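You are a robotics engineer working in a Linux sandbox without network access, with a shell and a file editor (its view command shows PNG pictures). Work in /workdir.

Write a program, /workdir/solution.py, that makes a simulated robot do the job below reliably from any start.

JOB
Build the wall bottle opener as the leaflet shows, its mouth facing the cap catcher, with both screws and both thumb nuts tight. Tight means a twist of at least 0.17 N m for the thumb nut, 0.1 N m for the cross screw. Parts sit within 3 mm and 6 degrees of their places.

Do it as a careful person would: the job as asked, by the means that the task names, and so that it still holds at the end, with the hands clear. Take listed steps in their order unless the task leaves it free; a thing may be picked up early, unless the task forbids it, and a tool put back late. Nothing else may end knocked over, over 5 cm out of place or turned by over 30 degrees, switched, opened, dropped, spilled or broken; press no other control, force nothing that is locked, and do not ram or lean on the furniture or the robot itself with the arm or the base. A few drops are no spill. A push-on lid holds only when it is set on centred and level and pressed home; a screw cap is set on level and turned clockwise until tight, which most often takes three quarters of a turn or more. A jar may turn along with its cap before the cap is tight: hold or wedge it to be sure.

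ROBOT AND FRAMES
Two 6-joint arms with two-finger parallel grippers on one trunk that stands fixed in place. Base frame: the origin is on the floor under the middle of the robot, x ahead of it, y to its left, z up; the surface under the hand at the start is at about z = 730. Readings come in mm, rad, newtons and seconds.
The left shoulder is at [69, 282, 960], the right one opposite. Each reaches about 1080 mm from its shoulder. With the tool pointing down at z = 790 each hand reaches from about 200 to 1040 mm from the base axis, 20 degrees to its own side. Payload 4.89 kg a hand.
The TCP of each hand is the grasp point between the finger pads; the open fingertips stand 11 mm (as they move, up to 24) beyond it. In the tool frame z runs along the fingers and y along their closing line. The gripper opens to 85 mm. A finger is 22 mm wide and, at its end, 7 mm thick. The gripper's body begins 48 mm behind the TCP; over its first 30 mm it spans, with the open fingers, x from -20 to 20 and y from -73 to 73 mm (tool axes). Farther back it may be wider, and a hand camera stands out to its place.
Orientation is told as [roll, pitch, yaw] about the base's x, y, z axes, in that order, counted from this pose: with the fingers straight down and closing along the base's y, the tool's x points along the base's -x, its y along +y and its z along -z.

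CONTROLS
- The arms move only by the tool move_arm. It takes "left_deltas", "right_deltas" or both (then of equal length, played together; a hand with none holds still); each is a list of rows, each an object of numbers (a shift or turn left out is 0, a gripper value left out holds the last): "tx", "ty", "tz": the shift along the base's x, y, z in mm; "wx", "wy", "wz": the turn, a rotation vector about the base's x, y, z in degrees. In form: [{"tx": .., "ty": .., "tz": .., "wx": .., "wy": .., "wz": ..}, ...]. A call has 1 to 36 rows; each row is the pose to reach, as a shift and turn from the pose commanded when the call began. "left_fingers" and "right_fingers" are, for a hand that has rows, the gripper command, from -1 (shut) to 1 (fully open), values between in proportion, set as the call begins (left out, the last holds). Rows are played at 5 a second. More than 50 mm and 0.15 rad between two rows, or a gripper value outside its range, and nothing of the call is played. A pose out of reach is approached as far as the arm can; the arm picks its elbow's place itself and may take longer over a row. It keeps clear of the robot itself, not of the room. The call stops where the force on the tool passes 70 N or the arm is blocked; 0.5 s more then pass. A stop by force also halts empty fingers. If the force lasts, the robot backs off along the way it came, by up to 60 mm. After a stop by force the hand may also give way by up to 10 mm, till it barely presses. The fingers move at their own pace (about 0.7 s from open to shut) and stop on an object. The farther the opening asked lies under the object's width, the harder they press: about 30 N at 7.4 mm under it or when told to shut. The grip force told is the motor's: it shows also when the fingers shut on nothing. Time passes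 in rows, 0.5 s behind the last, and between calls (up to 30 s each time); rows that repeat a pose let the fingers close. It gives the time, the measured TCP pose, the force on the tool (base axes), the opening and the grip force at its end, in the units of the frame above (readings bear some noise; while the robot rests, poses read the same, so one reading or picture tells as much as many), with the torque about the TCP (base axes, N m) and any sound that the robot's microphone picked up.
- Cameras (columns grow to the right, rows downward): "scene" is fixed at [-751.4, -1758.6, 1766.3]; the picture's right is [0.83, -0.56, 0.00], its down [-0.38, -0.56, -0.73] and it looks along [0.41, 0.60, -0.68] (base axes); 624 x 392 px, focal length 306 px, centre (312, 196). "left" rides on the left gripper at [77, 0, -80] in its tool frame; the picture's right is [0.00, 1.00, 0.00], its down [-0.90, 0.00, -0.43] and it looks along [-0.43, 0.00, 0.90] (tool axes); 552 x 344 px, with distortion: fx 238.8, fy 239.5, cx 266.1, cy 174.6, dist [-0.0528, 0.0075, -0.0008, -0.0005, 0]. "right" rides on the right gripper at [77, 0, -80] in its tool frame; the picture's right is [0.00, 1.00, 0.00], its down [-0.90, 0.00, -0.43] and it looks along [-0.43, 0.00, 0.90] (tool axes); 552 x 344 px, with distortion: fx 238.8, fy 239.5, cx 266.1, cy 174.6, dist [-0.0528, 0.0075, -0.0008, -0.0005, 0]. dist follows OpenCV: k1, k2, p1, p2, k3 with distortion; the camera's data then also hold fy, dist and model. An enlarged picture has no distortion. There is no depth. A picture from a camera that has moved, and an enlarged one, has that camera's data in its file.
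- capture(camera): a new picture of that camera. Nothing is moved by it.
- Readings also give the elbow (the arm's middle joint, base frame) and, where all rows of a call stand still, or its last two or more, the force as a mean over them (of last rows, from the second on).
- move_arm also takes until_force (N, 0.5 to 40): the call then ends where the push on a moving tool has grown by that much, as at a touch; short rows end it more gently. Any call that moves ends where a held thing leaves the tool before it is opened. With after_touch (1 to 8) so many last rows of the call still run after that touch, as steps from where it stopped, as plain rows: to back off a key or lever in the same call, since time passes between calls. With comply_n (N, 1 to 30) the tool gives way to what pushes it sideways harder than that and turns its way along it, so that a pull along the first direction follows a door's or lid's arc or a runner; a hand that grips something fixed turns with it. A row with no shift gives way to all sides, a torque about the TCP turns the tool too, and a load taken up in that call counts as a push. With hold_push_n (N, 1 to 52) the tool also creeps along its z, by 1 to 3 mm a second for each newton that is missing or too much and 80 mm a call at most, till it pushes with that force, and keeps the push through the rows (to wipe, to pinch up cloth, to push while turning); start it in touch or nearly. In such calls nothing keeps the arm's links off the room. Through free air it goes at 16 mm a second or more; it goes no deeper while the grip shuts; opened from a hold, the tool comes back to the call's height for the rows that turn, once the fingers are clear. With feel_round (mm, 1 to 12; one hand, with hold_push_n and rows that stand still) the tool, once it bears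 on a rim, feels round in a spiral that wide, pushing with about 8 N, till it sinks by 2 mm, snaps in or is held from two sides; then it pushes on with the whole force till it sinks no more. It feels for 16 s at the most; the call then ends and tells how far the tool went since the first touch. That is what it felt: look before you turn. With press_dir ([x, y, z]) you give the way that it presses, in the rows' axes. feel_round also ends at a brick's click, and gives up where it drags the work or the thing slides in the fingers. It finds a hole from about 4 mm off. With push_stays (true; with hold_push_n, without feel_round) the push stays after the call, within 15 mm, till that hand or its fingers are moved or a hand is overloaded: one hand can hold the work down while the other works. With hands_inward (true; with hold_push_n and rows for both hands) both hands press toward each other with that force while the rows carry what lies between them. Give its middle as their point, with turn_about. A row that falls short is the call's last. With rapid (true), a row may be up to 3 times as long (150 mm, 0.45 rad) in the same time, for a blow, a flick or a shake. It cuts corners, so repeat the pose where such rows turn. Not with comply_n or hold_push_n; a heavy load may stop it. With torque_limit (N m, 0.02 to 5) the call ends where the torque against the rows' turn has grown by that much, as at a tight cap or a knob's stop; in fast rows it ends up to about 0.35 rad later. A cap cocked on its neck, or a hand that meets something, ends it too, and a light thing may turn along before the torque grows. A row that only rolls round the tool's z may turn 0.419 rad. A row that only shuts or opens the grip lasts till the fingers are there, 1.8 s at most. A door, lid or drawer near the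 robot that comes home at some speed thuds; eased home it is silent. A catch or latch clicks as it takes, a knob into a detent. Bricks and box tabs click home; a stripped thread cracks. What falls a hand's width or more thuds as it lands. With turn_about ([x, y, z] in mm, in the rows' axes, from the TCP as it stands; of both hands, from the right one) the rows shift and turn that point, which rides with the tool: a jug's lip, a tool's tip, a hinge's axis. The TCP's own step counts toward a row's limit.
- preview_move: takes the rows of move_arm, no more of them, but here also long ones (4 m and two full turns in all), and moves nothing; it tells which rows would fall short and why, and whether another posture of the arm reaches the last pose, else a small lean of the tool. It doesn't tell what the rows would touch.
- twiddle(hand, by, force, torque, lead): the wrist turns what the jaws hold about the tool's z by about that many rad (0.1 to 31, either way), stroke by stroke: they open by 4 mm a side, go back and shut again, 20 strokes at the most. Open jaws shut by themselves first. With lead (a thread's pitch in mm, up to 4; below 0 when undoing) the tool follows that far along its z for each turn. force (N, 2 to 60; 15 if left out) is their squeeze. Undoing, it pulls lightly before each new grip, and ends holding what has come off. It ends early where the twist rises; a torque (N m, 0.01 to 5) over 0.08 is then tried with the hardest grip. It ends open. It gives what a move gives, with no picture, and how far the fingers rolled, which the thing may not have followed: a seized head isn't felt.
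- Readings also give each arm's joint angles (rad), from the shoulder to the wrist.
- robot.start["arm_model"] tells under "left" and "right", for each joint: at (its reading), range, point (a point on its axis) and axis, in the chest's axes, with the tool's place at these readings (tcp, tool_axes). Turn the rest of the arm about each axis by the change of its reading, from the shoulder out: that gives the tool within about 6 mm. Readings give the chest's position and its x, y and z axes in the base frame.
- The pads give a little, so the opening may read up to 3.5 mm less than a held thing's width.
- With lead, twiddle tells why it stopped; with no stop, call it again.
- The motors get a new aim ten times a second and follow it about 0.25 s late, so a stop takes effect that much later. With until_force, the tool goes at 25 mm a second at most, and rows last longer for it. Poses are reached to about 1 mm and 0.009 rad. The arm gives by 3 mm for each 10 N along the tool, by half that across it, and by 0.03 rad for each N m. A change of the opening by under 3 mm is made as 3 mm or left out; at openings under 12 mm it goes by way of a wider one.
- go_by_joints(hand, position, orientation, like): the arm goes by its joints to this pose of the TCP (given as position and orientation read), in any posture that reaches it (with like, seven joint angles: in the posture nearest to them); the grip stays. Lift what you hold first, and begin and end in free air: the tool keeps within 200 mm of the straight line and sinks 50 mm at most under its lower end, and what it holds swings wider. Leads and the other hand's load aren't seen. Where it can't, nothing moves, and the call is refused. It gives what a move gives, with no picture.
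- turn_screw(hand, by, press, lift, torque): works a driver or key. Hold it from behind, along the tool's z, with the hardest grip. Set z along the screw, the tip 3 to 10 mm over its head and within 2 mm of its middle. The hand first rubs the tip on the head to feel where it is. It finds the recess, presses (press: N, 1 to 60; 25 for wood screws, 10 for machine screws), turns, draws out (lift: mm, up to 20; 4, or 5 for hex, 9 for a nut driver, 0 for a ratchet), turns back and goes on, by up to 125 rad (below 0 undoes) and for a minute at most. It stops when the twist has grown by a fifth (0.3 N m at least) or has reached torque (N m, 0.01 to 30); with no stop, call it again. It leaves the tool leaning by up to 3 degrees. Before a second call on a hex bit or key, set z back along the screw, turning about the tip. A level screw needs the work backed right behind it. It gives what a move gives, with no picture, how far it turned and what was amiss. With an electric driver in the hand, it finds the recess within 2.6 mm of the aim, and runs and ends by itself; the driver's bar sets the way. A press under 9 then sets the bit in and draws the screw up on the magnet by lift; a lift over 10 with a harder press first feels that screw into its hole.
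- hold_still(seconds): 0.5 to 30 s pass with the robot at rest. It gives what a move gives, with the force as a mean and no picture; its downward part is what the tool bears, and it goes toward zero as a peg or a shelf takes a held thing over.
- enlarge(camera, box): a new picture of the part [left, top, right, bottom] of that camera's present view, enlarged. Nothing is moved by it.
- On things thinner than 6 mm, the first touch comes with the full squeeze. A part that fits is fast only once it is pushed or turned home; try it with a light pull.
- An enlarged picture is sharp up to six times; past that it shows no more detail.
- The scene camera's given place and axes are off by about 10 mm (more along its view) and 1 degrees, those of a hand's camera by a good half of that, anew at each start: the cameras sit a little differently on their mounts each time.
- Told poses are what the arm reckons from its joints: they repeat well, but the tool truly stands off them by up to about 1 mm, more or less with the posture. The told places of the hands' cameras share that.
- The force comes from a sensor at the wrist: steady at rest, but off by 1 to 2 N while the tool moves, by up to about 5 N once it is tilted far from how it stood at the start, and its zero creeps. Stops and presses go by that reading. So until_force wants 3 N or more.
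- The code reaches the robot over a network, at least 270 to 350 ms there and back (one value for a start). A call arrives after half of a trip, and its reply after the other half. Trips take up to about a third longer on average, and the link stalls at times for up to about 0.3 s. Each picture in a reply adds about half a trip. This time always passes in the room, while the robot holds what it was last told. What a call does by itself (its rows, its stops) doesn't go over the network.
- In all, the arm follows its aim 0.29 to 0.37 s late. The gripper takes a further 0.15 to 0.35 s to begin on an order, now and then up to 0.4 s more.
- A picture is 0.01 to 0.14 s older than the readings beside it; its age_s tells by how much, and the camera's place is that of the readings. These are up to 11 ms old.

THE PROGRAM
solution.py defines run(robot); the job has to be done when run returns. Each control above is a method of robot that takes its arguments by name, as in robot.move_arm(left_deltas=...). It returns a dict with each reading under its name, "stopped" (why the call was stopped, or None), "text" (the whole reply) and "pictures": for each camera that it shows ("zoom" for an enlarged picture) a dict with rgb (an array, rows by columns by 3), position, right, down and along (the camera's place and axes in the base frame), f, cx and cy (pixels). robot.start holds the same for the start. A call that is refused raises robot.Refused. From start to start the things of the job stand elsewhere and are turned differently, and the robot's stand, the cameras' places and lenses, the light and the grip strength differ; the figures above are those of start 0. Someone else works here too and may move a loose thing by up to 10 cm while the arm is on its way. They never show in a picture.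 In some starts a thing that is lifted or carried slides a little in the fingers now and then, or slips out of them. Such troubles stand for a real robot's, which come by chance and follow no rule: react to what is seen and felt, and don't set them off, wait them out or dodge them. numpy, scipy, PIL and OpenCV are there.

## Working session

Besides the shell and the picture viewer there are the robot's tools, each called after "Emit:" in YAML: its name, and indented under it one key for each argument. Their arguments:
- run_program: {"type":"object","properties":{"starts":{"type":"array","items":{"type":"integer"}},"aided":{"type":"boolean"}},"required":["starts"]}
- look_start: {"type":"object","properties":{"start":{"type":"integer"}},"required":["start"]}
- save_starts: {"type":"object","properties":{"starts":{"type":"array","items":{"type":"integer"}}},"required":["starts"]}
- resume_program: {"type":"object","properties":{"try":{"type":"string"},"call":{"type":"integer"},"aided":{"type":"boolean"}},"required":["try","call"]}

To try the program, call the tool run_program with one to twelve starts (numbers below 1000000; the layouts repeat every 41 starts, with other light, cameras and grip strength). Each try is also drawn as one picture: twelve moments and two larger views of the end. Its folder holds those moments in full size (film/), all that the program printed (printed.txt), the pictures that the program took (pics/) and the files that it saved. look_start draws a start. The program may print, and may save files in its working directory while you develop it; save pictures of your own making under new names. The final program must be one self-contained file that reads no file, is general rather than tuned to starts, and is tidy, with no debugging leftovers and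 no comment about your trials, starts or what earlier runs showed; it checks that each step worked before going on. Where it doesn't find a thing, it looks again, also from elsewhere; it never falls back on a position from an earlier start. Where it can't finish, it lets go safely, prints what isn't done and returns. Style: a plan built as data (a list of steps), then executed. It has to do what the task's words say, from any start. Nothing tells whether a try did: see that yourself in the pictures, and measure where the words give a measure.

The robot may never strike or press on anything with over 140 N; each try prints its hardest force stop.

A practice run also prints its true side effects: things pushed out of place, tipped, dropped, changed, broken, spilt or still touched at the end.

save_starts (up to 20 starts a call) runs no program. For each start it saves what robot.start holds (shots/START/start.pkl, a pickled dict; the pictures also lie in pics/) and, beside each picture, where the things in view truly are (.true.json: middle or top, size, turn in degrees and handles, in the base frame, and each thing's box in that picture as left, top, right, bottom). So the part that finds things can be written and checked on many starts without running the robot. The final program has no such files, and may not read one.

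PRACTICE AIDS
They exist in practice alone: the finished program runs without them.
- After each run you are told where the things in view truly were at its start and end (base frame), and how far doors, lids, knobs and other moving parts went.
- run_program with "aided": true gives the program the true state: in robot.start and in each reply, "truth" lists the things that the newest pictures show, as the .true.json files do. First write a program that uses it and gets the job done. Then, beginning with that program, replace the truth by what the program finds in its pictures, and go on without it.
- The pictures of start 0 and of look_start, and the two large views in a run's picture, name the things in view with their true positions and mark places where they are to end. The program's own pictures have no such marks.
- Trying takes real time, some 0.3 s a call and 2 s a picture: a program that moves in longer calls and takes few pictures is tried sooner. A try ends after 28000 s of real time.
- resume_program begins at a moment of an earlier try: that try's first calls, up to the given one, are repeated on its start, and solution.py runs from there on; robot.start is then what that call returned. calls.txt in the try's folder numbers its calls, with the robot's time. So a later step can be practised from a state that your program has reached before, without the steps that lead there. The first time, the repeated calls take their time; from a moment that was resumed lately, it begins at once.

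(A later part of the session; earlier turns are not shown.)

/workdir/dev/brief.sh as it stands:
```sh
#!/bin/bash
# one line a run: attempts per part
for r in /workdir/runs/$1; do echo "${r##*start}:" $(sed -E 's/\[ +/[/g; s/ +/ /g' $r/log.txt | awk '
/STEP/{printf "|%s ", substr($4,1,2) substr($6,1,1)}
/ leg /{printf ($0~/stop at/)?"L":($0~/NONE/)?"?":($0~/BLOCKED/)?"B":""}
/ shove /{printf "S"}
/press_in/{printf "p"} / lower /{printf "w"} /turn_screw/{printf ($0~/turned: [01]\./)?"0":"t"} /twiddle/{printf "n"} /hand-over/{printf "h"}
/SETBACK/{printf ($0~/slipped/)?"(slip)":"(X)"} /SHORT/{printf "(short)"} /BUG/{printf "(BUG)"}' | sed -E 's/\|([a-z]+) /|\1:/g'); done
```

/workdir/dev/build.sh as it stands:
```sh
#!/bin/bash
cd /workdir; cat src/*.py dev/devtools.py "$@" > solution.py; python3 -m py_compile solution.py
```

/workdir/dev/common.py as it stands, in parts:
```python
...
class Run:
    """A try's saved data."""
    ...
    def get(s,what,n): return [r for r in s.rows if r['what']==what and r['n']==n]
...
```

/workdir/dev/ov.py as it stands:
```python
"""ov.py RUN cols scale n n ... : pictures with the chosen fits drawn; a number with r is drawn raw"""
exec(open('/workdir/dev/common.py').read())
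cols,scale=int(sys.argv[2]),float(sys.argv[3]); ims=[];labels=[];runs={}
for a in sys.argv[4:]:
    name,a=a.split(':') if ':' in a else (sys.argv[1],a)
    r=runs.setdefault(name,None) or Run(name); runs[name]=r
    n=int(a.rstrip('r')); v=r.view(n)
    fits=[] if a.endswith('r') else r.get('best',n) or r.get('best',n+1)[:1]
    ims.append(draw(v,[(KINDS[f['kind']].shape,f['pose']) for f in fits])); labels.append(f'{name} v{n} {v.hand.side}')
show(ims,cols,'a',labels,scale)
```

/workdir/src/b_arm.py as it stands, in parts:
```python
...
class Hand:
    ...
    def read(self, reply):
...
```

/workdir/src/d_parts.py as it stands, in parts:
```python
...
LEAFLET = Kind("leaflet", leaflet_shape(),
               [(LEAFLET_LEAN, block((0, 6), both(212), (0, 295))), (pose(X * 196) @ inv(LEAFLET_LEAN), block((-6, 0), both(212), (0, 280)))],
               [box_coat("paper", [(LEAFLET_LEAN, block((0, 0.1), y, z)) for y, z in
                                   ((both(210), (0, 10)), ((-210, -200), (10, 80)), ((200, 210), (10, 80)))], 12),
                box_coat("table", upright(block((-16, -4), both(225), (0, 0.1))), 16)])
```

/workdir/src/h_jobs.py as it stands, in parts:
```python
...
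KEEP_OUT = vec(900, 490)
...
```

```bash
cd /workdir && dev/brief.sh '026*'; grep -n "SETBACK\|shove" runs/026_start97/log.txt | cut -c1-220 | head -20
```

```text
101: |lot:|seo:p(X)|seo:ppppppp(X)|seo:pp|sef:Lw|ses:Lw|drf:httt|drs:ttt|pus:h|stf:p|sts:p|stb:pp|laf:www|las:www|ruf:nnn|rus:nn
104: |lot:|seo:p|sef:Lw|ses:Lw|drf:httt|drs:ttt|pus:h|stf:p|sts:p|stb:pp|laf:ww|las:w|ruf:nnn|rus:nnn
106: |lot:|seo:p|sef:Lw|ses:w|drf:httt|drs:ttt|pus:h|stf:p|sts:p|stb:pppppp|laf:(X)|laf:ww|las:ww|ruf:(slip)|ruf:nnn|rus:nnn
109: |lot:|seo:pp|sef:L(slip)|sef:Lw|ses:Lw|drf:Lhttt|drs:ttt|pus:h|stf:p|sts:p|stb:pp|laf:w|las:ww|ruf:nnn|rus:nnn
85: |lot:|seo:pp|sef:w|ses:Lw|drf:httt|drs:ttt|pus:h(slip)|pus:|stf:p|sts:pp|stb:pp|laf:w|las:ww|ruf:nnn|rus:Lnnn
88: |lot:|seo:p|sef:Lw|ses:(short)(X)|ses:(short)(X)|ses:(short)(X)|ses:(short)(X)|ses:(short)(X)|ses:(short)(X)|ses:(short)(X)|ses:(short)(X)|ses:(short)(X)|ses:(short)(X)|ses:Lww|drf:httt|drs:ttt|pus:h|stf:p|sts:p|stb:pp|laf:ww|las:ww|ruf:nnn|rus:(slip)|rus:LLnnn
89: |lot:|seo:p|sef:Lw|ses:w|drf:httt|drs:ttt|pus:h|stf:p|sts:ppp|stb:pp|laf:ww|las:w|ruf:nnn|rus:nnn
90: |lot:|seo:p|sef:Lw|ses:Lw|drf:httt|drs:ttt|pus:h|stf:pppppp|sts:p|stb:pp|laf:ww|las:ww|ruf:nnn|rus:nnn
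92: |lot:|seo:p|sef:Lw|ses:Lw|drf:httt|drs:ttt0|pus:h|stf:p|sts:p|stb:pp(X)|stb:pppp|laf:ww|las:ww|ruf:nnn|rus:nnn
93: |lot:|seo:p|sef:w|ses:Lw|drf:httt|drs:ttt|pus:h|stf:p|sts:p|stb:pp|laf:www|las:w|ruf:nnn|rus:nn
95: |lot:|seo:p|sef:w|ses:Lw|drf:httt|drs:t0tt|pus:h|stf:pppp|sts:p|stb:pp|laf:ww|las:ww|ruf:nnn|rus:nnn
97: |lot:|seo:p(slip)|seo:(slip)|seo:p|sef:L(slip)|sef:?(X)|sef:L(slip)|sef:Lw|ses:?S?SL(X)|ses:L(X)|ses:?Sw|drf:httt|drs:ttt|pus:h|stf:p|sts:p|stb:pp|laf:ww|las:L(slip)|las:w|ruf:nnn|rus:Lnn
29:[132s v26] SETBACK Setback('the opener slipped out of the fingers') lose:205 < play:198 < follow:212 < cross:1333 < travel:1300 < sight:1909 < corner_first:1967 < press_in:1985 < seat_part:2072
37:[165s v31] SETBACK Setback('the opener slipped out of the fingers') lose:205 < play:198 < follow:212 < move:222 < take:1601 < fetch:1708 < pick:2026 < seat_part:2069
65:[290s v50] SETBACK Setback('the screw slipped out of the fingers') lose:205 < play:198 < follow:212 < cross:1333 < travel:1300 < sight:1909 < aim_at:1923 < lower:2001 < set_screw:2086
69:[310s v54] SETBACK Setback('there is no way to take the screw') shove:1679 < fetch:1706 < pick:2026 < set_screw:2084
84:[388s v62] SETBACK Setback('the screw slipped out of the fingers') lose:205 < play:198 < follow:212 < cross:1333 < travel:1300 < sight:1909 < aim_at:1923 < lower:2001 < set_screw:2086
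108:[513s v80] shove screw left 4.16 [947.37 137.28 757.56] [12.69 43.17 -0.  ]
111:[536s v82] shove screw left 1.94 [962.57 169.87 757.98] [-11.87  43.41  -0.  ]
116:[576s v85] SETBACK Setback('the fingers missed the screw') grasp:1611 < take:1591 < fetch:1708 < pick:2026 < set_screw:2084
122:[606s v88] SETBACK Setback('the fingers missed the screw') grasp:1611 < take:1591 < fetch:1708 < pick:2026 < set_screw:2084
126:[619s v90] shove screw left 1.94 [965.15 188.03 757.98] [-13.2   43.02  -0.  ]
257:[1598s v193] SETBACK Setback('the slat slipped out of the fingers') lose:205 < play:198 < follow:212 < cross:1333 < travel:1300 < sight:1909 < aim_at:1923 < lower:2001 < lay_slat:2079
```

```bash
cd /workdir && sed -n 62,70p runs/026_start97/log.txt | cut -c1-200; echo; sed -n 104,135p runs/026_start97/log.txt | cut -c1-200; python3 dev/ov.py 026_start97 3 0.8 53 54 80 82 84 85 88 90 92
```

```text
[283s v49] weight screw [0.06 0.19 0.25]
[284s v50]   load screw support 0.74 145 slid [-0.12  0.   -0.07] [-0.06  0.35  0.02] err [ 0.6 -0.1 -0.5] yaw -46 tilt 75/74
[288s v50] CALL right {} stopped in row 11 (right hand): the held thing left the tool; the commanded pose is now the measured one [] at [632.9   92.4  851.65]
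[290s v50] SETBACK Setback('the screw slipped out of the fingers') lose:205 < play:198 < follow:212 < cross:1333 < travel:1300 < sight:1909 < aim_at:1923 < lower:2001 < set_screw:2086
[290s v50] STEP set the first screw in its hole cpu 33
[310s v54] recognised screw left support 0.53 fill 0.53 at [645.  94. 734.] err [ 0.4  0.  -0.6] yaw 92 tilt 74/90 scores [0.57 1.1  1.07 1.08 0.83 1.01 1.02 0.99 0.84 1.07]
[310s v54] leg screw NONE
[310s v54] SETBACK Setback('there is no way to take the screw') shove:1679 < fetch:1706 < pick:2026 < set_screw:2084
[310s v54] STEP set the first screw in its hole cpu 36

[495s v78] confirm screw support 0.62 214 off [-0.55  0.22  6.45] [1.04 6.65 0.  ] err [0.7 0.5 0.4] yaw -138 tilt 7/0
[495s v78] STEP set the second screw in its hole cpu 49
[513s v80] recognised screw left support 0.81 fill 0.6 at [952. 159. 734.] err [0.4 0.1 0.4] yaw -1 tilt 75/74 scores [ 1.33  1.33  0.96  0.76  1.11 -0.    0.97  0.73  1.33]
[513s v80] leg screw NONE
[513s v80] shove screw left 4.16 [947.37 137.28 757.56] [12.69 43.17 -0.  ]
[536s v82] recognised screw left support 0.76 fill 0.77 at [959. 188. 734.] err [0.3 1.  0.4] yaw -93 tilt 75/75 scores [-0.07  1.33  1.32  0.9   0.78  0.75  1.28  1.27 -0.07  0.7   1.33]
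[536s v82] leg screw NONE
[536s v82] shove screw left 1.94 [962.57 169.87 757.98] [-11.87  43.41  -0.  ]
[559s v84] recognised screw left support 0.73 fill 0.63 at [953. 215. 734.] err [0.3 0.3 0.4] yaw -95 tilt 75/75 scores [-0.13  1.28  1.29  0.95  0.82  1.15  1.18 -0.17  0.74  1.28]
[559s v84] leg screw left grip 30 stop at [655. 195. 732.] lean 15
[565s v85]   last look screw support 0.83 208 moved [-0.08 -0.09  0.01] err [0.2 0.2 0.4] yaw -95 tilt 75/75
[574s v85] grasp screw left opening 3.9 of 15.7 force [-2.42 -0.44  3.87]
[576s v85] SETBACK Setback('the fingers missed the screw') grasp:1611 < take:1591 < fetch:1708 < pick:2026 < set_screw:2084
[576s v85] STEP set the second screw in its hole cpu 57
[590s v87] recognised screw left support 0.8 fill 0.72 at [959. 212. 734.] err [ 1.1 -0.4  0.4] yaw -105 tilt 74/74 scores [ 0.29  1.36  1.36  0.97  0.81  1.28  1.29 -0.11  0.77  1.36]
[590s v87] leg screw left grip 30 stop at [655. 195. 732.] lean 29
[594s v88]   last look screw support 0.78 193 moved [-0.43  0.21  0.02] err [ 0.6 -0.2  0.4] yaw -106 tilt 74/74
[603s v88] grasp screw left opening 3.9 of 15.7 force [-3.75 -1.51  3.29]
[606s v88] SETBACK Setback('the fingers missed the screw') grasp:1611 < take:1591 < fetch:1708 < pick:2026 < set_screw:2084
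[606s v88] STEP set the second screw in its hole cpu 60
[619s v90] recognised screw left support 0.87 fill 0.76 at [965. 207. 734.] err [ 0.7 -0.3  0.4] yaw -95 tilt 74/75 scores [0.26 1.42 1.42 0.97 0.86 1.35 1.36 1.   0.75 1.43]
[619s v90] leg screw NONE
[619s v90] shove screw left 1.94 [965.15 188.03 757.98] [-13.2   43.02  -0.  ]
[643s v92] recognised screw left support 0.81 fill 0.74 at [963. 218. 734.] err [0.7 0.6 0.4] yaw -93 tilt 74/75 scores [0.31 1.37 1.37 0.96 0.78 1.31 1.3  1.05 0.8  1.37]
[643s v92] leg screw left grip 1 last lean 60
[649s v93]   last look screw support 0.8 207 moved [ 0.98  0.24 -0.02] err [1.7 0.9 0.4] yaw -93 tilt 74/75
[659s v93] grasp screw left opening 10.4 of 10.9 force [ 0.29 -1.1  -0.46]
[662s v93] weight screw [ 0.05 -0.05 -0.01]
[663s v94]   load screw support 0.71 143 slid [-0.08  0.08 -0.03] [-0.06 -0.18  0.  ] err [ 0.8  0.6 -0. ] yaw -95 tilt 74/74
[674s v95]   board backboard support 0.83 600 moved [-0.56 -0.28 -0.25] err [ 0.2 -0.2 -0.2] yaw -0 tilt 0/0
[674s v96]   load screw support 0.72 144 slid [-0.03 -0.05 -0.02] [-0.05  0.26  0.02] err [0.5 0.1 0.4] yaw -95 tilt 0/1
[677s v97]   board backboard support 0.88 372 moved [-0.06 -0.04  0.05] err [ 0.2 -0.2 -0.2] yaw -0 tilt 0/0
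```

View /workdir/pics/a.png

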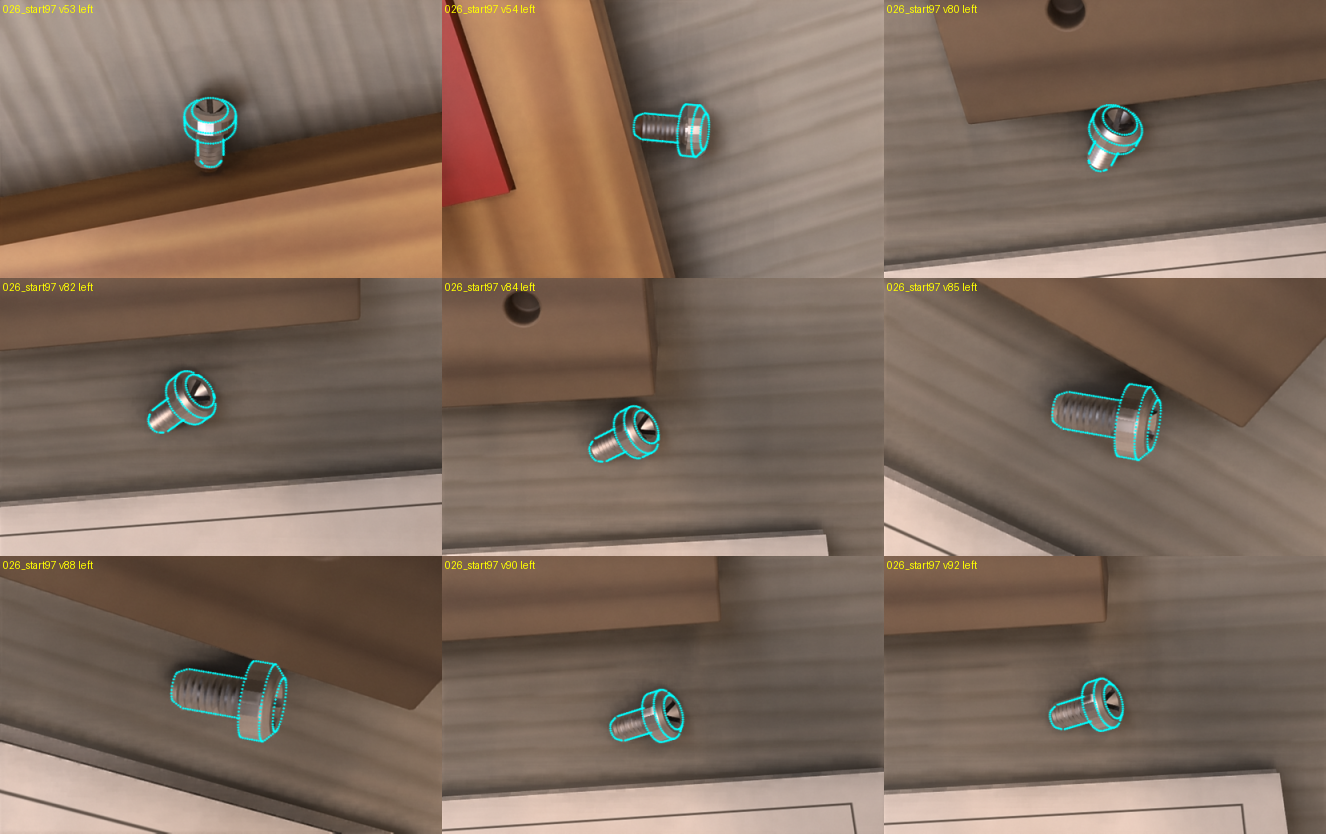

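```bash
cd /workdir && dev/build.sh && python3 dev/names.py | grep -v "unused local"; rm -rf old/src_ctx9a; cp -r src old/src_ctx9a
```

```text
unused globals ['FREE', 'LEVEL', 'SIDE_X', 'run']
unused methods []
unread attrs ['calls', 'known', 'squeeze']
unknown attrs ['NAMES']
long lines 96
```

Emit:
run_program:
  starts: [88,111,113,115,117,118,120,122,108,119,99,102]
  aided: true

```text
start 88: the program ran to its end; ended at 1826 s after 563 calls; force stops 0; side effects: none; picture: runs/027_start88/film.png
truly, at the start (base frame, mm): oak backboard middle [772.0, -100.0, 771.0], turned -84.0 degrees; notched catcher side middle [725.0, -333.0, 766.0], turned -63.0 degrees; notched catcher side middle [747.0, -376.0, 766.0], turned -63.0 degrees; catcher bottom middle [768.0, -419.0, 762.0], turned -63.0 degrees; front slat middle [888.0, -308.0, 736.0], turned -88.0 degrees; front slat middle [957.0, -404.0, 736.0], turned 30.0 degrees; cast opener middle [599.0, -4.0, 746.0], turned 95.0 degrees; thumb nut middle [897.0, -270.0, 737.0], turned -2.0 degrees; thumb nut middle [611.0, -207.0, 737.0], turned -176.0 degrees; cross screw middle [663.0, -90.0, 734.0], turned 167.0 degrees; cross screw middle [866.0, 83.0, 734.0], turned -180.0 degrees; cross screwdriver middle [677.0, 204.0, 745.0], turned -36.0 degrees; panel rack middle [747.0, -376.0, 743.0], turned -63.0 degrees
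truly, at the end (base frame, mm): oak backboard middle [774.0, -105.0, 771.0], turned -85.0 degrees; notched catcher side middle [731.0, -201.0, 772.0], turned 6.0 degrees; notched catcher side middle [834.0, -191.0, 772.0], turned 5.0 degrees; catcher bottom middle [786.0, -234.0, 768.0], turned -84.0 degrees; front slat middle [780.0, -170.0, 800.0], turned -84.0 degrees; front slat middle [785.0, -222.0, 800.0], turned 96.0 degrees; cast opener middle [767.0, -30.0, 763.0], turned -85.0 degrees; thumb nut middle [785.0, -222.0, 813.0], turned -136.0 degrees; thumb nut middle [780.0, -170.0, 813.0], turned -1.0 degrees; cross screw middle [736.0, -33.0, 748.0], turned -2.0 degrees; backing square middle [663.0, 490.0, 736.0], turned -90.0 degrees; jig base middle [728.0, 700.0, 771.0], turned -90.0 degrees; heel block middle [748.0, 490.0, 743.0], turned -90.0 degrees
Could not set the first screw in its hole: the screw slipped out of the fingers.
The bottle opener is built.

start 111: the program ran to its end; ended at 2038 s after 696 calls; force stops 0; side effects: none; picture: runs/027_start111/film.png
truly, at the start (base frame, mm): oak backboard middle [670.0, 33.0, 771.0], turned 168.0 degrees; notched catcher side middle [655.0, -120.0, 766.0], turned -88.0 degrees; notched catcher side middle [657.0, -168.0, 766.0], turned -88.0 degrees; catcher bottom middle [659.0, -216.0, 762.0], turned -88.0 degrees; front slat middle [806.0, -351.0, 736.0], turned 178.0 degrees; front slat middle [1091.0, -255.0, 736.0], turned 119.0 degrees; cast opener middle [638.0, 299.0, 746.0], turned 141.0 degrees; thumb nut middle [1024.0, -223.0, 737.0], turned 52.0 degrees; thumb nut middle [779.0, 167.0, 737.0], turned 112.0 degrees; cross screw middle [836.0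, -183.0, 734.0], turned 33.0 degrees; panel rack middle [657.0, -168.0, 743.0], turned -88.0 degrees; opener blank middle [768.0, 508.0, 741.0], turned 0.0 degrees; cross screwdriver middle [914.0, 336.0, 745.0], turned -6.0 degrees; backing square middle [713.0, 590.0, 736.0], turned -90.0 degrees; heel block middle [798.0, 590.0, 743.0], turned -90.0 degrees
truly, at the end (base frame, mm): oak backboard middle [668.0, 33.0, 771.0], turned 168.0 degrees; notched catcher side middle [590.0, 104.0, 772.0], turned -102.0 degrees; notched catcher side middle [567.0, 2.0, 772.0], turned -102.0 degrees; catcher bottom middle [541.0, 61.0, 768.0], turned -12.0 degrees; front slat middle [604.0, 48.0, 800.0], turned -12.0 degrees; front slat middle [553.0, 59.0, 800.0], turned -12.0 degrees; cast opener middle [741.0, 18.0, 763.0], turned 168.0 degrees; thumb nut middle [553.0, 58.0, 813.0], turned -43.0 degrees; thumb nut middle [604.0, 47.0, 813.0], turned -69.0 degrees; cross screw middle [735.0, -13.0, 748.0], turned 40.0 degrees; backing square middle [713.0, 590.0, 736.0], turned -90.0 degrees; maple bottle opener middle [673.0, -815.0, 741.0], turned -90.0 degrees
Could not drive the first screw tight: the screwdriver slipped out of the fingers.
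Could not lay the second slat over its stud: the slat slipped out of the fingers.
Could not lay the second slat over its stud: the slat is not where it was seen.
Could not run the second thumb nut tight: the thumb nut slipped out of the fingers.
The bottle opener is built.

start 113: the program ran to its end; ended at 1999 s after 642 calls; force stops 0; side effects: none; picture: runs/027_start113/film.png
truly, at the start (base frame, mm): oak backboard middle [775.0, 71.0, 771.0], turned -91.0 degrees; notched catcher side middle [690.0, -192.0, 766.0], turned -121.0 degrees; notched catcher side middle [665.0, -233.0, 766.0], turned -121.0 degrees; catcher bottom middle [640.0, -274.0, 762.0], turned -121.0 degrees; front slat middle [654.0, -43.0, 736.0], turned -158.0 degrees; front slat middle [858.0, -320.0, 736.0], turned -179.0 degrees; cast opener middle [519.0, 101.0, 746.0], turned -17.0 degrees; thumb nut middle [823.0, -306.0, 737.0], turned 139.0 degrees; thumb nut middle [965.0, -198.0, 737.0], turned 23.0 degrees; cross screw middle [807.0, 306.0, 734.0], turned 28.0 degrees; cross screw middle [781.0, 253.0, 734.0], turned -74.0 degrees; cross screwdriver middle [724.0, 381.0, 745.0], turned -21.0 degrees; panel rack middle [665.0, -233.0, 743.0], turned -121.0 degrees; screw block middle [913.0, 180.0, 741.0], turned -90.0 degrees; nut board middle [913.0, 20.0, 743.0], turned -90.0 degrees; opener blank middle [718.0, 558.0, 741.0], turned 0.0 degrees
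truly, at the end (base frame, mm): oak backboard middle [780.0, 73.0, 771.0], turned -92.0 degrees; notched catcher side middle [829.0, -21.0, 772.0], turned 178.0 degrees; notched catcher side middle [725.0, -17.0, 772.0], turned 178.0 degrees; catcher bottom middle [775.0, -57.0, 768.0], turned -92.0 degrees; front slat middle [778.0, 7.0, 800.0], turned -92.0 degrees; front slat middle [776.0, -45.0, 800.0], turned -92.0 degrees; cast opener middle [782.0, 148.0, 763.0], turned -92.0 degrees; thumb nut middle [778.0, 7.0, 813.0], turned -7.0 degrees; thumb nut middle [776.0, -45.0, 813.0], turned -153.0 degrees; cross screw middle [813.0, 147.0, 748.0], turned 148.0 degrees; cross screw middle [751.0, 149.0, 748.0], turned -47.0 degrees; backing square middle [663.0, 640.0, 736.0], turned -90.0 degrees; maple bottle opener middle [623.0, -765.0, 741.0], turned -90.0 degrees; opener blank middle [718.0, 558.0, 741.0], turned 0.0 degrees; walnut bottle opener middle [623.0, -845.0, 741.0], turned -90.0 degrees; heel block middle [748.0, 640.0, 743.0], turned -90.0 degrees
Could not put the screwdriver back: the screwdriver slipped out of the fingers.
The bottle opener is built.

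start 115: the program ran to its end; ended at 1826 s after 579 calls; force stops 0; side effects: none; picture: runs/027_start115/film.png
truly, at the start (base frame, mm): oak backboard middle [599.0, 125.0, 771.0], turned -7.0 degrees; notched catcher side middle [746.0, -155.0, 766.0], turned -109.0 degrees; notched catcher side middle [730.0, -200.0, 766.0], turned -109.0 degrees; catcher bottom middle [714.0, -245.0, 762.0], turned -109.0 degrees; front slat middle [864.0, -340.0, 736.0], turned -17.0 degrees; front slat middle [864.0, -73.0, 736.0], turned -153.0 degrees; cast opener middle [773.0, 303.0, 746.0], turned -35.0 degrees; thumb nut middle [810.0, 92.0, 737.0], turned 52.0 degrees; thumb nut middle [977.0, -177.0, 737.0], turned -37.0 degrees; cross screw middle [857.0, 338.0, 734.0], turned -85.0 degrees; panel rack middle [730.0, -200.0, 743.0], turned -109.0 degrees; cross screwdriver middle [749.0, 453.0, 745.0], turned -24.0 degrees; opener blank middle [718.0, 608.0, 741.0], turned 0.0 degrees; screw block middle [913.0, 230.0, 741.0], turned -90.0 degrees
truly, at the end (base frame, mm): oak backboard middle [597.0, 130.0, 771.0], turned -8.0 degrees; notched catcher side middle [696.0, 168.0, 772.0], turned -98.0 degrees; notched catcher side middle [681.0, 64.0, 772.0], turned -98.0 degrees; front slat middle [663.0, 120.0, 800.0], turned -9.0 degrees; front slat middle [714.0, 112.0, 800.0], turned -8.0 degrees; cast opener middle [523.0, 140.0, 763.0], turned -9.0 degrees; thumb nut middle [662.0, 120.0, 813.0], turned -100.0 degrees; thumb nut middle [714.0, 112.0, 813.0], turned -171.0 degrees; cross screw middle [518.0, 110.0, 748.0], turned 71.0 degrees; maple bottle opener middle [623.0, -715.0, 741.0], turned -90.0 degrees; backing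 square middle [663.0, 690.0, 736.0], turned -90.0 degrees; walnut bottle opener middle [623.0, -795.0, 741.0], turned -90.0 degrees; opener blank middle [718.0, 608.0, 741.0], turned 0.0 degrees; heel block middle [748.0, 690.0, 743.0], turned -90.0 degrees
Could not stand the bottom panel in its groove: the bottom panel sits badly in the fingers.
The bottle opener is built.

start 117: the program ran to its end; ended at 1690 s after 523 calls; force stops 0; side effects: none; picture: runs/027_start117/film.png
truly, at the start (base frame, mm): oak backboard middle [657.0, 40.0, 771.0], turned -38.0 degrees; notched catcher side middle [694.0, -217.0, 766.0], turned -105.0 degrees; notched catcher side middle [682.0, -263.0, 766.0], turned -105.0 degrees; catcher bottom middle [670.0, -310.0, 762.0], turned -105.0 degrees; front slat middle [493.0, -185.0, 736.0], turned -29.0 degrees; front slat middle [732.0, -454.0, 736.0], turned -128.0 degrees; cast opener middle [724.0, 248.0, 746.0], turned -116.0 degrees; thumb nut middle [843.0, 255.0, 737.0], turned 78.0 degrees; thumb nut middle [930.0, -266.0, 737.0], turned 71.0 degrees; cross screw middle [827.0, -136.0, 734.0], turned -35.0 degrees; cross screw middle [852.0, 208.0, 734.0], turned -75.0 degrees; panel rack middle [682.0, -263.0, 743.0], turned -105.0 degrees; cross screwdriver middle [796.0, 328.0, 745.0], turned 3.0 degrees
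truly, at the end (base frame, mm): oak backboard middle [656.0, 40.0, 771.0], turned -39.0 degrees; notched catcher side middle [761.0, 23.0, 772.0], turned -128.0 degrees; notched catcher side middle [696.0, -58.0, 772.0], turned -129.0 degrees; catcher bottom middle [758.0, -41.0, 768.0], turned -39.0 degrees; front slat middle [708.0, -1.0, 800.0], turned -39.0 degrees; front slat middle [748.0, -33.0, 800.0], turned -39.0 degrees; cast opener middle [597.0, 87.0, 763.0], turned -39.0 degrees; thumb nut middle [708.0, -1.0, 813.0], turned -112.0 degrees; thumb nut middle [749.0, -34.0, 813.0], turned -88.0 degrees; cross screw middle [578.0, 62.0, 748.0], turned 40.0 degrees; backing square middle [613.0, 590.0, 736.0], turned -90.0 degrees; maple bottle opener middle [573.0, -815.0, 741.0], turned -90.0 degrees; opener blank middle [668.0, 508.0, 741.0], turned 0.0 degrees; heel block middle [698.0, 590.0, 743.0], turned -90.0 degrees; jig base middle [678.0, 800.0, 771.0], turned -90.0 degrees; walnut bottle opener middle [573.0, -895.0, 741.0], turned -90.0 degrees
Could not set the first screw in its hole: the fingers missed the screw.
The bottle opener is built.

start 118: the program ran to its end; ended at 1704 s after 525 calls; force stops 0; side effects: none; picture: runs/027_start118/film.png
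truly, at the start (base frame, mm): oak backboard middle [736.0, -91.0, 771.0], turned 88.0 degrees; notched catcher side middle [792.0, -279.0, 766.0], turned -93.0 degrees; notched catcher side middle [789.0, -327.0, 766.0], turned -93.0 degrees; catcher bottom middle [786.0, -375.0, 762.0], turned -93.0 degrees; front slat middle [531.0, -296.0, 736.0], turned -12.0 degrees; front slat middle [893.0, -426.0, 736.0], turned -15.0 degrees; cast opener middle [584.0, -113.0, 746.0], turned -129.0 degrees; thumb nut middle [616.0, 59.0, 737.0], turned -38.0 degrees; thumb nut middle [848.0, -226.0, 737.0], turned 153.0 degrees; cross screw middle [909.0, 125.0, 734.0], turned -146.0 degrees; cross screw middle [669.0, 165.0, 734.0], turned 2.0 degrees; panel rack middle [789.0, -327.0, 743.0], turned -93.0 degrees; screw block middle [863.0, 30.0, 741.0], turned -90.0 degrees; cross screwdriver middle [858.0, 217.0, 745.0], turned -16.0 degrees
truly, at the end (base frame, mm): oak backboard middle [736.0, -96.0, 771.0], turned 91.0 degrees; notched catcher side middle [682.0, -5.0, 772.0], turned 1.0 degrees; notched catcher side middle [787.0, -3.0, 772.0], turned 1.0 degrees; catcher bottom middle [734.0, 35.0, 768.0], turned -89.0 degrees; front slat middle [735.0, -30.0, 800.0], turned 91.0 degrees; front slat middle [734.0, 22.0, 800.0], turned -89.0 degrees; cast opener middle [738.0, -171.0, 763.0], turned 91.0 degrees; thumb nut middle [735.0, -30.0, 813.0], turned 137.0 degrees; thumb nut middle [734.0, 22.0, 813.0], turned 42.0 degrees; cross screw middle [707.0, -171.0, 748.0], turned -18.0 degrees; cross screw middle [769.0, -170.0, 748.0], turned 140.0 degrees; backing square middle [613.0, 490.0, 736.0], turned -90.0 degrees; jig base middle [678.0, 700.0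, 771.0], turned -90.0 degrees; heel block middle [698.0, 490.0, 743.0], turned -90.0 degrees; opener blank middle [668.0, 408.0, 741.0], turned 0.0 degrees; maple bottle opener middle [573.0, -915.0, 741.0], turned -90.0 degrees
The bottle opener is built.

start 120: the program ran to its end; ended at 1912 s after 582 calls; force stops 0; side effects: none; picture: runs/027_start120/film.png
truly, at the start (base frame, mm): oak backboard middle [642.0, 168.0, 771.0], turned 131.0 degrees; notched catcher side middle [670.0, -198.0, 766.0], turned -60.0 degrees; notched catcher side middle [695.0, -240.0, 766.0], turned -60.0 degrees; catcher bottom middle [719.0, -281.0, 762.0], turned -60.0 degrees; front slat middle [796.0, -44.0, 736.0], turned 95.0 degrees; front slat middle [919.0, -203.0, 736.0], turned 20.0 degrees; cast opener middle [636.0, -53.0, 746.0], turned 124.0 degrees; thumb nut middle [871.0, -97.0, 737.0], turned 172.0 degrees; thumb nut middle [1030.0, -217.0, 737.0], turned 161.0 degrees; cross screw middle [935.0, 113.0, 734.0], turned 106.0 degrees; cross screw middle [862.0, 231.0, 734.0], turned 122.0 degrees; panel rack middle [695.0, -240.0, 743.0], turned -60.0 degrees; cross screwdriver middle [938.0, 352.0, 745.0], turned -11.0 degrees; opener blank middle [768.0, 558.0, 741.0], turned 0.0 degrees; screw block middle [963.0, 180.0, 741.0], turned -90.0 degrees
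truly, at the end (base frame, mm): oak backboard middle [641.0, 168.0, 771.0], turned 132.0 degrees; notched catcher side middle [619.0, 272.0, 772.0], turned -139.0 degrees; notched catcher side middle [542.0, 203.0, 772.0], turned 42.0 degrees; catcher bottom middle [555.0, 266.0, 768.0], turned -48.0 degrees; front slat middle [598.0, 218.0, 800.0], turned 132.0 degrees; front slat middle [563.0, 256.0, 800.0], turned 132.0 degrees; cast opener middle [691.0, 112.0, 763.0], turned 131.0 degrees; thumb nut middle [597.0, 218.0, 813.0], turned 25.0 degrees; thumb nut middle [563.0, 257.0, 813.0], turned 40.0 degrees; cross screw middle [714.0, 133.0, 748.0], turned -174.0 degrees; backing square middle [713.0, 640.0, 736.0], turned -90.0 degrees; maple bottle opener middle [673.0, -765.0, 741.0], turned -90.0 degrees
The bottle opener is built.

start 122: the program ran to its end; ended at 1970 s after 629 calls; force stops 0; side effects: none; picture: runs/027_start122/film.png
truly, at the start (base frame, mm): oak backboard middle [814.0, 4.0, 771.0], turned -89.0 degrees; notched catcher side middle [776.0, -223.0, 766.0], turned -105.0 degrees; notched catcher side middle [763.0, -269.0, 766.0], turned -105.0 degrees; catcher bottom middle [751.0, -315.0, 762.0], turned -105.0 degrees; front slat middle [991.0, -393.0, 736.0], turned -43.0 degrees; front slat middle [911.0, -253.0, 736.0], turned 124.0 degrees; cast opener middle [668.0, 28.0, 746.0], turned -121.0 degrees; thumb nut middle [951.0, 40.0, 737.0], turned -70.0 degrees; thumb nut middle [674.0, -146.0, 737.0], turned -9.0 degrees; cross screw middle [714.0, 124.0, 734.0], turned -157.0 degrees; cross screw middle [913.0, -79.0, 734.0], turned -161.0 degrees; panel rack middle [763.0, -269.0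, 743.0], turned -105.0 degrees; cross screwdriver middle [772.0, 223.0, 745.0], turned 13.0 degrees
truly, at the end (base frame, mm): oak backboard middle [730.0, 12.0, 771.0], turned -107.0 degrees; notched catcher side middle [753.0, -91.0, 772.0], turned -17.0 degrees; notched catcher side middle [653.0, -61.0, 772.0], turned -17.0 degrees; catcher bottom middle [692.0, -113.0, 768.0], turned -107.0 degrees; front slat middle [696.0, -101.0, 800.0], turned -107.0 degrees; front slat middle [710.0, -52.0, 800.0], turned 73.0 degrees; cast opener middle [752.0, 84.0, 763.0], turned -107.0 degrees; thumb nut middle [696.0, -101.0, 813.0], turned 128.0 degrees; thumb nut middle [711.0, -52.0, 813.0], turned -142.0 degrees; cross screw middle [721.0, 92.0, 748.0], turned -24.0 degrees; cross screw middle [781.0, 74.0, 748.0], turned 180.0 degrees; backing square middle [713.0, 590.0, 736.0], turned -90.0 degrees; maple bottle opener middle [673.0, -815.0, 741.0], turned -90.0 degrees
Could not put the screwdriver back: the screwdriver slipped out of the fingers.
Could not put the screwdriver back: the screwdriver slipped out of the fingers.
Could not stand the second side panel in its groove: the right hand fell short by 5 mm (None).
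Could not stand the second side panel in its groove: the right hand fell short by 5 mm (None).
The bottle opener is built.

start 108: the program ran to its end; ended at 1911 s after 620 calls; force stops 0; side effects: none; picture: runs/027_start108/film.png
truly, at the start (base frame, mm): oak backboard middle [629.0, 113.0, 771.0], turned 129.0 degrees; notched catcher side middle [782.0, -165.0, 766.0], turned -122.0 degrees; notched catcher side middle [756.0, -205.0, 766.0], turned -122.0 degrees; catcher bottom middle [731.0, -246.0, 762.0], turned -122.0 degrees; front slat middle [858.0, -77.0, 736.0], turned -82.0 degrees; front slat middle [1080.0, -166.0, 736.0], turned 164.0 degrees; cast opener middle [610.0, 323.0, 746.0], turned -89.0 degrees; thumb nut middle [879.0, -102.0, 740.0], turned 35.0 degrees; thumb nut middle [801.0, 307.0, 737.0], turned 167.0 degrees; cross screw middle [836.0, -13.0, 734.0], turned 2.0 degrees; cross screw middle [821.0, 62.0, 734.0], turned -168.0 degrees; panel rack middle [756.0, -205.0, 743.0], turned -122.0 degrees; cross screwdriver middle [837.0, 466.0, 745.0], turned -4.0 degrees; opener blank middle [718.0, 608.0, 741.0], turned 0.0 degrees; backing square middle [663.0, 690.0, 736.0], turned -90.0 degrees; heel block middle [748.0, 690.0, 743.0], turned -90.0 degrees
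truly, at the end (base frame, mm): oak backboard middle [572.0, 25.0, 771.0], turned -150.0 degrees; notched catcher side middle [519.0, -67.0, 772.0], turned -59.0 degrees; notched catcher side middle [466.0, 23.0, 772.0], turned -59.0 degrees; catcher bottom middle [460.0, -41.0, 768.0], turned -150.0 degrees; front slat middle [514.0, -9.0, 800.0], turned -149.0 degrees; front slat middle [470.0, -35.0, 800.0], turned 30.0 degrees; cast opener middle [636.0, 62.0, 763.0], turned -150.0 degrees; thumb nut middle [470.0, -35.0, 813.0], turned -42.0 degrees; thumb nut middle [515.0, -9.0, 813.0], turned -37.0 degrees; cross screw middle [652.0, 36.0, 748.0], turned 108.0 degrees; cross screw middle [621.0, 89.0, 748.0], turned -101.0 degrees; maple bottle opener middle [623.0, -715.0, 741.0], turned -90.0 degrees; backing square middle [663.0, 690.0, 736.0], turned -90.0 degrees; walnut bottle opener middle [623.0, -795.0, 741.0], turned -90.0 degrees; opener blank middle [718.0, 608.0, 741.0], turned 0.0 degrees; heel block middle [748.0, 690.0, 743.0], turned -90.0 degrees
Could not run the second thumb nut tight: the thumb nut sits badly in the fingers.
The bottle opener is built.

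start 119: the program ran to its end; ended at 2009 s after 645 calls; force stops 0; side effects: none; picture: runs/027_start119/film.png
truly, at the start (base frame, mm): oak backboard middle [718.0, 0.0, 771.0], turned -90.0 degrees; notched catcher side middle [614.0, -225.0, 766.0], turned -108.0 degrees; notched catcher side middle [599.0, -271.0, 766.0], turned -108.0 degrees; catcher bottom middle [584.0, -316.0, 762.0], turned -108.0 degrees; front slat middle [861.0, -244.0, 736.0], turned 23.0 degrees; front slat middle [769.0, -245.0, 736.0], turned -174.0 degrees; cast opener middle [515.0, 50.0, 746.0], turned -114.0 degrees; thumb nut middle [845.0, -122.0, 737.0], turned -48.0 degrees; thumb nut middle [917.0, -37.0, 742.0], turned -102.0 degrees; cross screw middle [740.0, 171.0, 734.0], turned -14.0 degrees; cross screw middle [812.0, -71.0, 734.0], turned 69.0 degrees; panel rack middle [599.0, -271.0, 743.0], turned -108.0 degrees; cross screwdriver middle [819.0, 357.0, 745.0], turned 34.0 degrees; screw block middle [863.0, 130.0, 741.0], turned -90.0 degrees; opener blank middle [668.0, 508.0, 741.0], turned 0.0 degrees; nut board middle [872.0, -26.0, 743.0], turned -100.0 degrees
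truly, at the end (base frame, mm): oak backboard middle [725.0, 4.0, 771.0], turned -89.0 degrees; notched catcher side middle [779.0, -87.0, 772.0], turned -179.0 degrees; notched catcher side middle [675.0, -89.0, 772.0], turned -179.0 degrees; catcher bottom middle [727.0, -126.0, 768.0], turned -89.0 degrees; front slat middle [727.0, -114.0, 800.0], turned 91.0 degrees; front slat middle [726.0, -62.0, 800.0], turned -89.0 degrees; cast opener middle [724.0, 79.0, 763.0], turned -89.0 degrees; thumb nut middle [726.0, -62.0, 813.0], turned 137.0 degrees; thumb nut middle [727.0, -114.0, 813.0], turned 104.0 degrees; cross screw middle [693.0, 79.0, 748.0], turned 15.0 degrees; cross screw middle [755.0, 79.0, 748.0], turned 139.0 degrees; backing square middle [613.0, 590.0, 736.0], turned -90.0 degrees; maple bottle opener middle [573.0, -815.0, 741.0], turned -90.0 degrees; opener blank middle [668.0, 508.0, 741.0], turned 0.0 degrees; heel block middle [698.0, 590.0, 743.0], turned -90.0 degrees; jig base middle [678.0, 800.0, 771.0], turned -90.0 degrees
Could not seat the opener in its pocket: the opener is not in its place.
Could not set the first screw in its hole: the screw slipped out of the fingers.
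The bottle opener is built.

start 99: the program ran to its end; ended at 2595 s after 899 calls; force stops 0; side effects: none; picture: runs/027_start99/film.png
truly, at the start (base frame, mm): oak backboard middle [817.0, -43.0, 771.0], turned -91.0 degrees; notched catcher side middle [736.0, -268.0, 766.0], turned -87.0 degrees; notched catcher side middle [739.0, -316.0, 766.0], turned -87.0 degrees; catcher bottom middle [741.0, -364.0, 762.0], turned -87.0 degrees; front slat middle [884.0, -426.0, 736.0], turned 144.0 degrees; front slat middle [926.0, -285.0, 736.0], turned -108.0 degrees; cast opener middle [1018.0, 207.0, 746.0], turned -130.0 degrees; thumb nut middle [708.0, 61.0, 737.0], turned 148.0 degrees; thumb nut middle [679.0, -49.0, 737.0], turned -138.0 degrees; cross screw middle [857.0, 208.0, 734.0], turned -139.0 degrees; panel rack middle [739.0, -316.0, 743.0], turned -87.0 degrees; cross screwdriver middle [744.0, 297.0, 745.0], turned 25.0 degrees
truly, at the end (base frame, mm): oak backboard middle [794.0, -39.0, 771.0], turned -86.0 degrees; notched catcher side middle [749.0, -134.0, 772.0], turned 4.0 degrees; notched catcher side middle [853.0, -126.0, 772.0], turned 4.0 degrees; catcher bottom middle [803.0, -168.0, 768.0], turned -86.0 degrees; front slat middle [799.0, -104.0, 800.0], turned 94.0 degrees; front slat middle [803.0, -156.0, 800.0], turned 95.0 degrees; cast opener middle [789.0, 36.0, 763.0], turned -86.0 degrees; thumb nut middle [803.0, -156.0, 813.0], turned -34.0 degrees; thumb nut middle [799.0, -105.0, 813.0], turned 47.0 degrees; backing square middle [713.0, 540.0, 736.0], turned -90.0 degrees
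Could not set the second screw in its hole: the screw sits badly in the fingers.
Could not set the second screw in its hole: the screw sits badly in the fingers.
Could not set the second screw in its hole: the screw sits badly in the fingers.
Could not set the second screw in its hole: the screw sits badly in the fingers.
Could not set the second screw in its hole: the screw sits badly in the fingers.
Could not set the second screw in its hole: the screw sits badly in the fingers.
Could not set the second screw in its hole: the screw sits badly in the fingers.
Could not set the second screw in its hole: the screw sits badly in the fingers.
Could not set the second screw in its hole: the screw sits badly in the fingers.
Could not set the second screw in its hole: the screw sits badly in the fingers.
Could not drive the first screw tight: the screwdriver slipped out of the fingers.
Could not stand the bottom panel in its groove: the bottom panel sits badly in the fingers.
Could not lay the second slat over its stud: the slat slipped out of the fingers.
The bottle opener is built.

start 102: the program ran to its end; ended at 1791 s after 557 calls; force stops 0; side effects: none; picture: runs/027_start102/film.png
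truly, at the start (base frame, mm): oak backboard middle [793.0, -63.0, 771.0], turned 84.0 degrees; notched catcher side middle [757.0, -291.0, 766.0], turned -108.0 degrees; notched catcher side middle [743.0, -336.0, 766.0], turned -108.0 degrees; catcher bottom middle [728.0, -382.0, 762.0], turned -108.0 degrees; front slat middle [943.0, -237.0, 736.0], turned -21.0 degrees; front slat middle [896.0, -465.0, 736.0], turned -132.0 degrees; cast opener middle [640.0, 100.0, 746.0], turned -19.0 degrees; thumb nut middle [994.0, 177.0, 737.0], turned -40.0 degrees; thumb nut middle [910.0, 84.0, 737.0], turned 95.0 degrees; cross screw middle [904.0, 151.0, 734.0], turned 102.0 degrees; cross screw middle [952.0, -223.0, 746.0], turned -124.0 degrees; panel rack middle [743.0, -336.0, 743.0], turned -108.0 degrees; cross screwdriver middle [771.0, 284.0, 745.0], turned 35.0 degrees
truly, at the end (base frame, mm): oak backboard middle [797.0, -63.0, 771.0], turned 88.0 degrees; notched catcher side middle [748.0, 31.0, 772.0], turned -2.0 degrees; notched catcher side middle [852.0, 28.0, 772.0], turned -2.0 degrees; catcher bottom middle [801.0, 67.0, 768.0], turned -92.0 degrees; front slat middle [801.0, 55.0, 800.0], turned -92.0 degrees; front slat middle [799.0, 4.0, 800.0], turned -92.0 degrees; cast opener middle [794.0, -138.0, 763.0], turned 88.0 degrees; thumb nut middle [801.0, 55.0, 813.0], turned 121.0 degrees; thumb nut middle [799.0, 3.0, 813.0], turned -91.0 degrees; cross screw middle [825.0, -139.0, 748.0], turned 168.0 degrees; cross screw middle [763.0, -137.0, 748.0], turned -46.0 degrees; backing square middle [713.0, 540.0, 736.0], turned -90.0 degrees
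Could not lay the first slat over its stud: the slat is not where it was seen.
The bottle opener is built.
```

```bash
cd /workdir; dev/brief.sh '027*'; for s in 108 122; do echo == $s; python3 - $s <<'E'
import sys
__name__='x'
s=sys.argv[1]; sys.argv=['x']
exec(open('/workdir/dev/common.py').read())
r=Run('027_start'+s); last=None
for n in sorted(r.meta):
    t=[t for t in (r.meta[n].get('truth') or []) if t['name']=='oak backboard']
    if t:
        p=np.r_[t[0]['centre'][:2],t[0]['yaw']]
        if last is None or np.abs(p-last).max()>5: print(n,p)
        last=p
E
done; grep -n "STEP set the second screw" runs/027_start99/log.txt | head -3
```

```text
102: |lot:|seo:p|sef:Lw|ses:Lww|drf:httt|drs:ttt|pus:h|stf:p|sts:p|stb:pp|laf:(X)|laf:ww|las:ww|ruf:Lnnn|rus:Lnnn
108: |lot:|seo:p|sef:Lw|ses:LLw|drf:htt0|drs:ttt0|pus:h|stf:p|sts:ppp|stb:pp|laf:w|las:?SLww|ruf:nnn|rus:(X)|rus:nnn
111: |lot:|seo:p|sef:Lw|ses:Lw|drf:(slip)|drf:htt0|drs:ttt|pus:h|stf:p|sts:p|stb:pppp|laf:ww|las:L(slip)|las:(X)|las:ww|ruf:nnn|rus:L(slip)|rus:LLnnn
113: |lot:|seo:p|sef:Lw|ses:Lw|drf:Lhttt|drs:tthht|pus:h(slip)|pus:|stf:p|sts:pp|stb:pppp|laf:w|las:ww|ruf:nnn|rus:Lnnn
115: |lot:|seo:p|sef:Lww|ses:Lww|drf:httt|drs:ttt|pus:h|stf:p|sts:p|stb:ppp(X)|stb:pppp|laf:www|las:ww|ruf:nnn|rus:Lnnn
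117: |lot:|seo:p|sef:L(X)|sef:Lw|ses:Lw|drf:httt|drs:ttt|pus:h|stf:p|sts:p|stb:pp|laf:ww|las:ww|ruf:nn|rus:nnn
118: |lot:|seo:p|sef:Lw|ses:Lw|drf:httt|drs:ttt|pus:h|stf:p|sts:p|stb:pppp|laf:ww|las:w|ruf:nnn|rus:nn
119: |lot:|seo:p(X)|seo:p|sef:L(slip)|sef:w|ses:Lw|drf:httt|drs:tthht|pus:h|stf:p|sts:ppp|stb:pp|laf:ww|las:ww|ruf:nnn|rus:LLnn
120: |lot:|seo:p|sef:Lww|ses:Lw|drf:htthh0tt|drs:ttt|pus:h|stf:p|sts:p|stb:pp|laf:w|las:w|ruf:nnn|rus:Lnnn
122: |lot:|seo:p|sef:Lw|ses:SLw|drf:httt|drs:ttt|pus:h(slip)|pus:(slip)|pus:|stf:p|sts:(short)p(X)|sts:(short)(X)|sts:p|stb:pp|laf:w|las:ww|ruf:Lnnn|rus:Lnn
88: |lot:|seo:p|sef:L(slip)|sef:Lw|ses:LLLw|drf:httt|drs:ttt|pus:h|stf:p|sts:p|stb:pp|laf:w|las:ww|ruf:nnn|rus:nnnn
99: |lot:|seo:Lp|sef:Lw|ses:SSL(X)|ses:(X)|ses:(X)|ses:(X)|ses:(X)|ses:(X)|ses:(X)|ses:(X)|ses:(X)|ses:L(X)|ses:w|drf:L(slip)|drf:httt|drs:thhttt|pus:h|stf:p|sts:p|stb:p(X)|stb:pp|laf:ww|las:(slip)|las:Lw|ruf:nnn|rus:Lnnn
== 108
1 [629. 113. 129.]
96 [ 573.   25. -149.]
== 122
1 [814.   4. -89.]
50 [801.   4. -86.]
129 [ 731.   14. -106.]
63:[324s v51] STEP set the second screw in its hole cpu 36
83:[495s v67] STEP set the second screw in its hole cpu 51
91:[530s v71] STEP set the second screw in its hole cpu 54
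```

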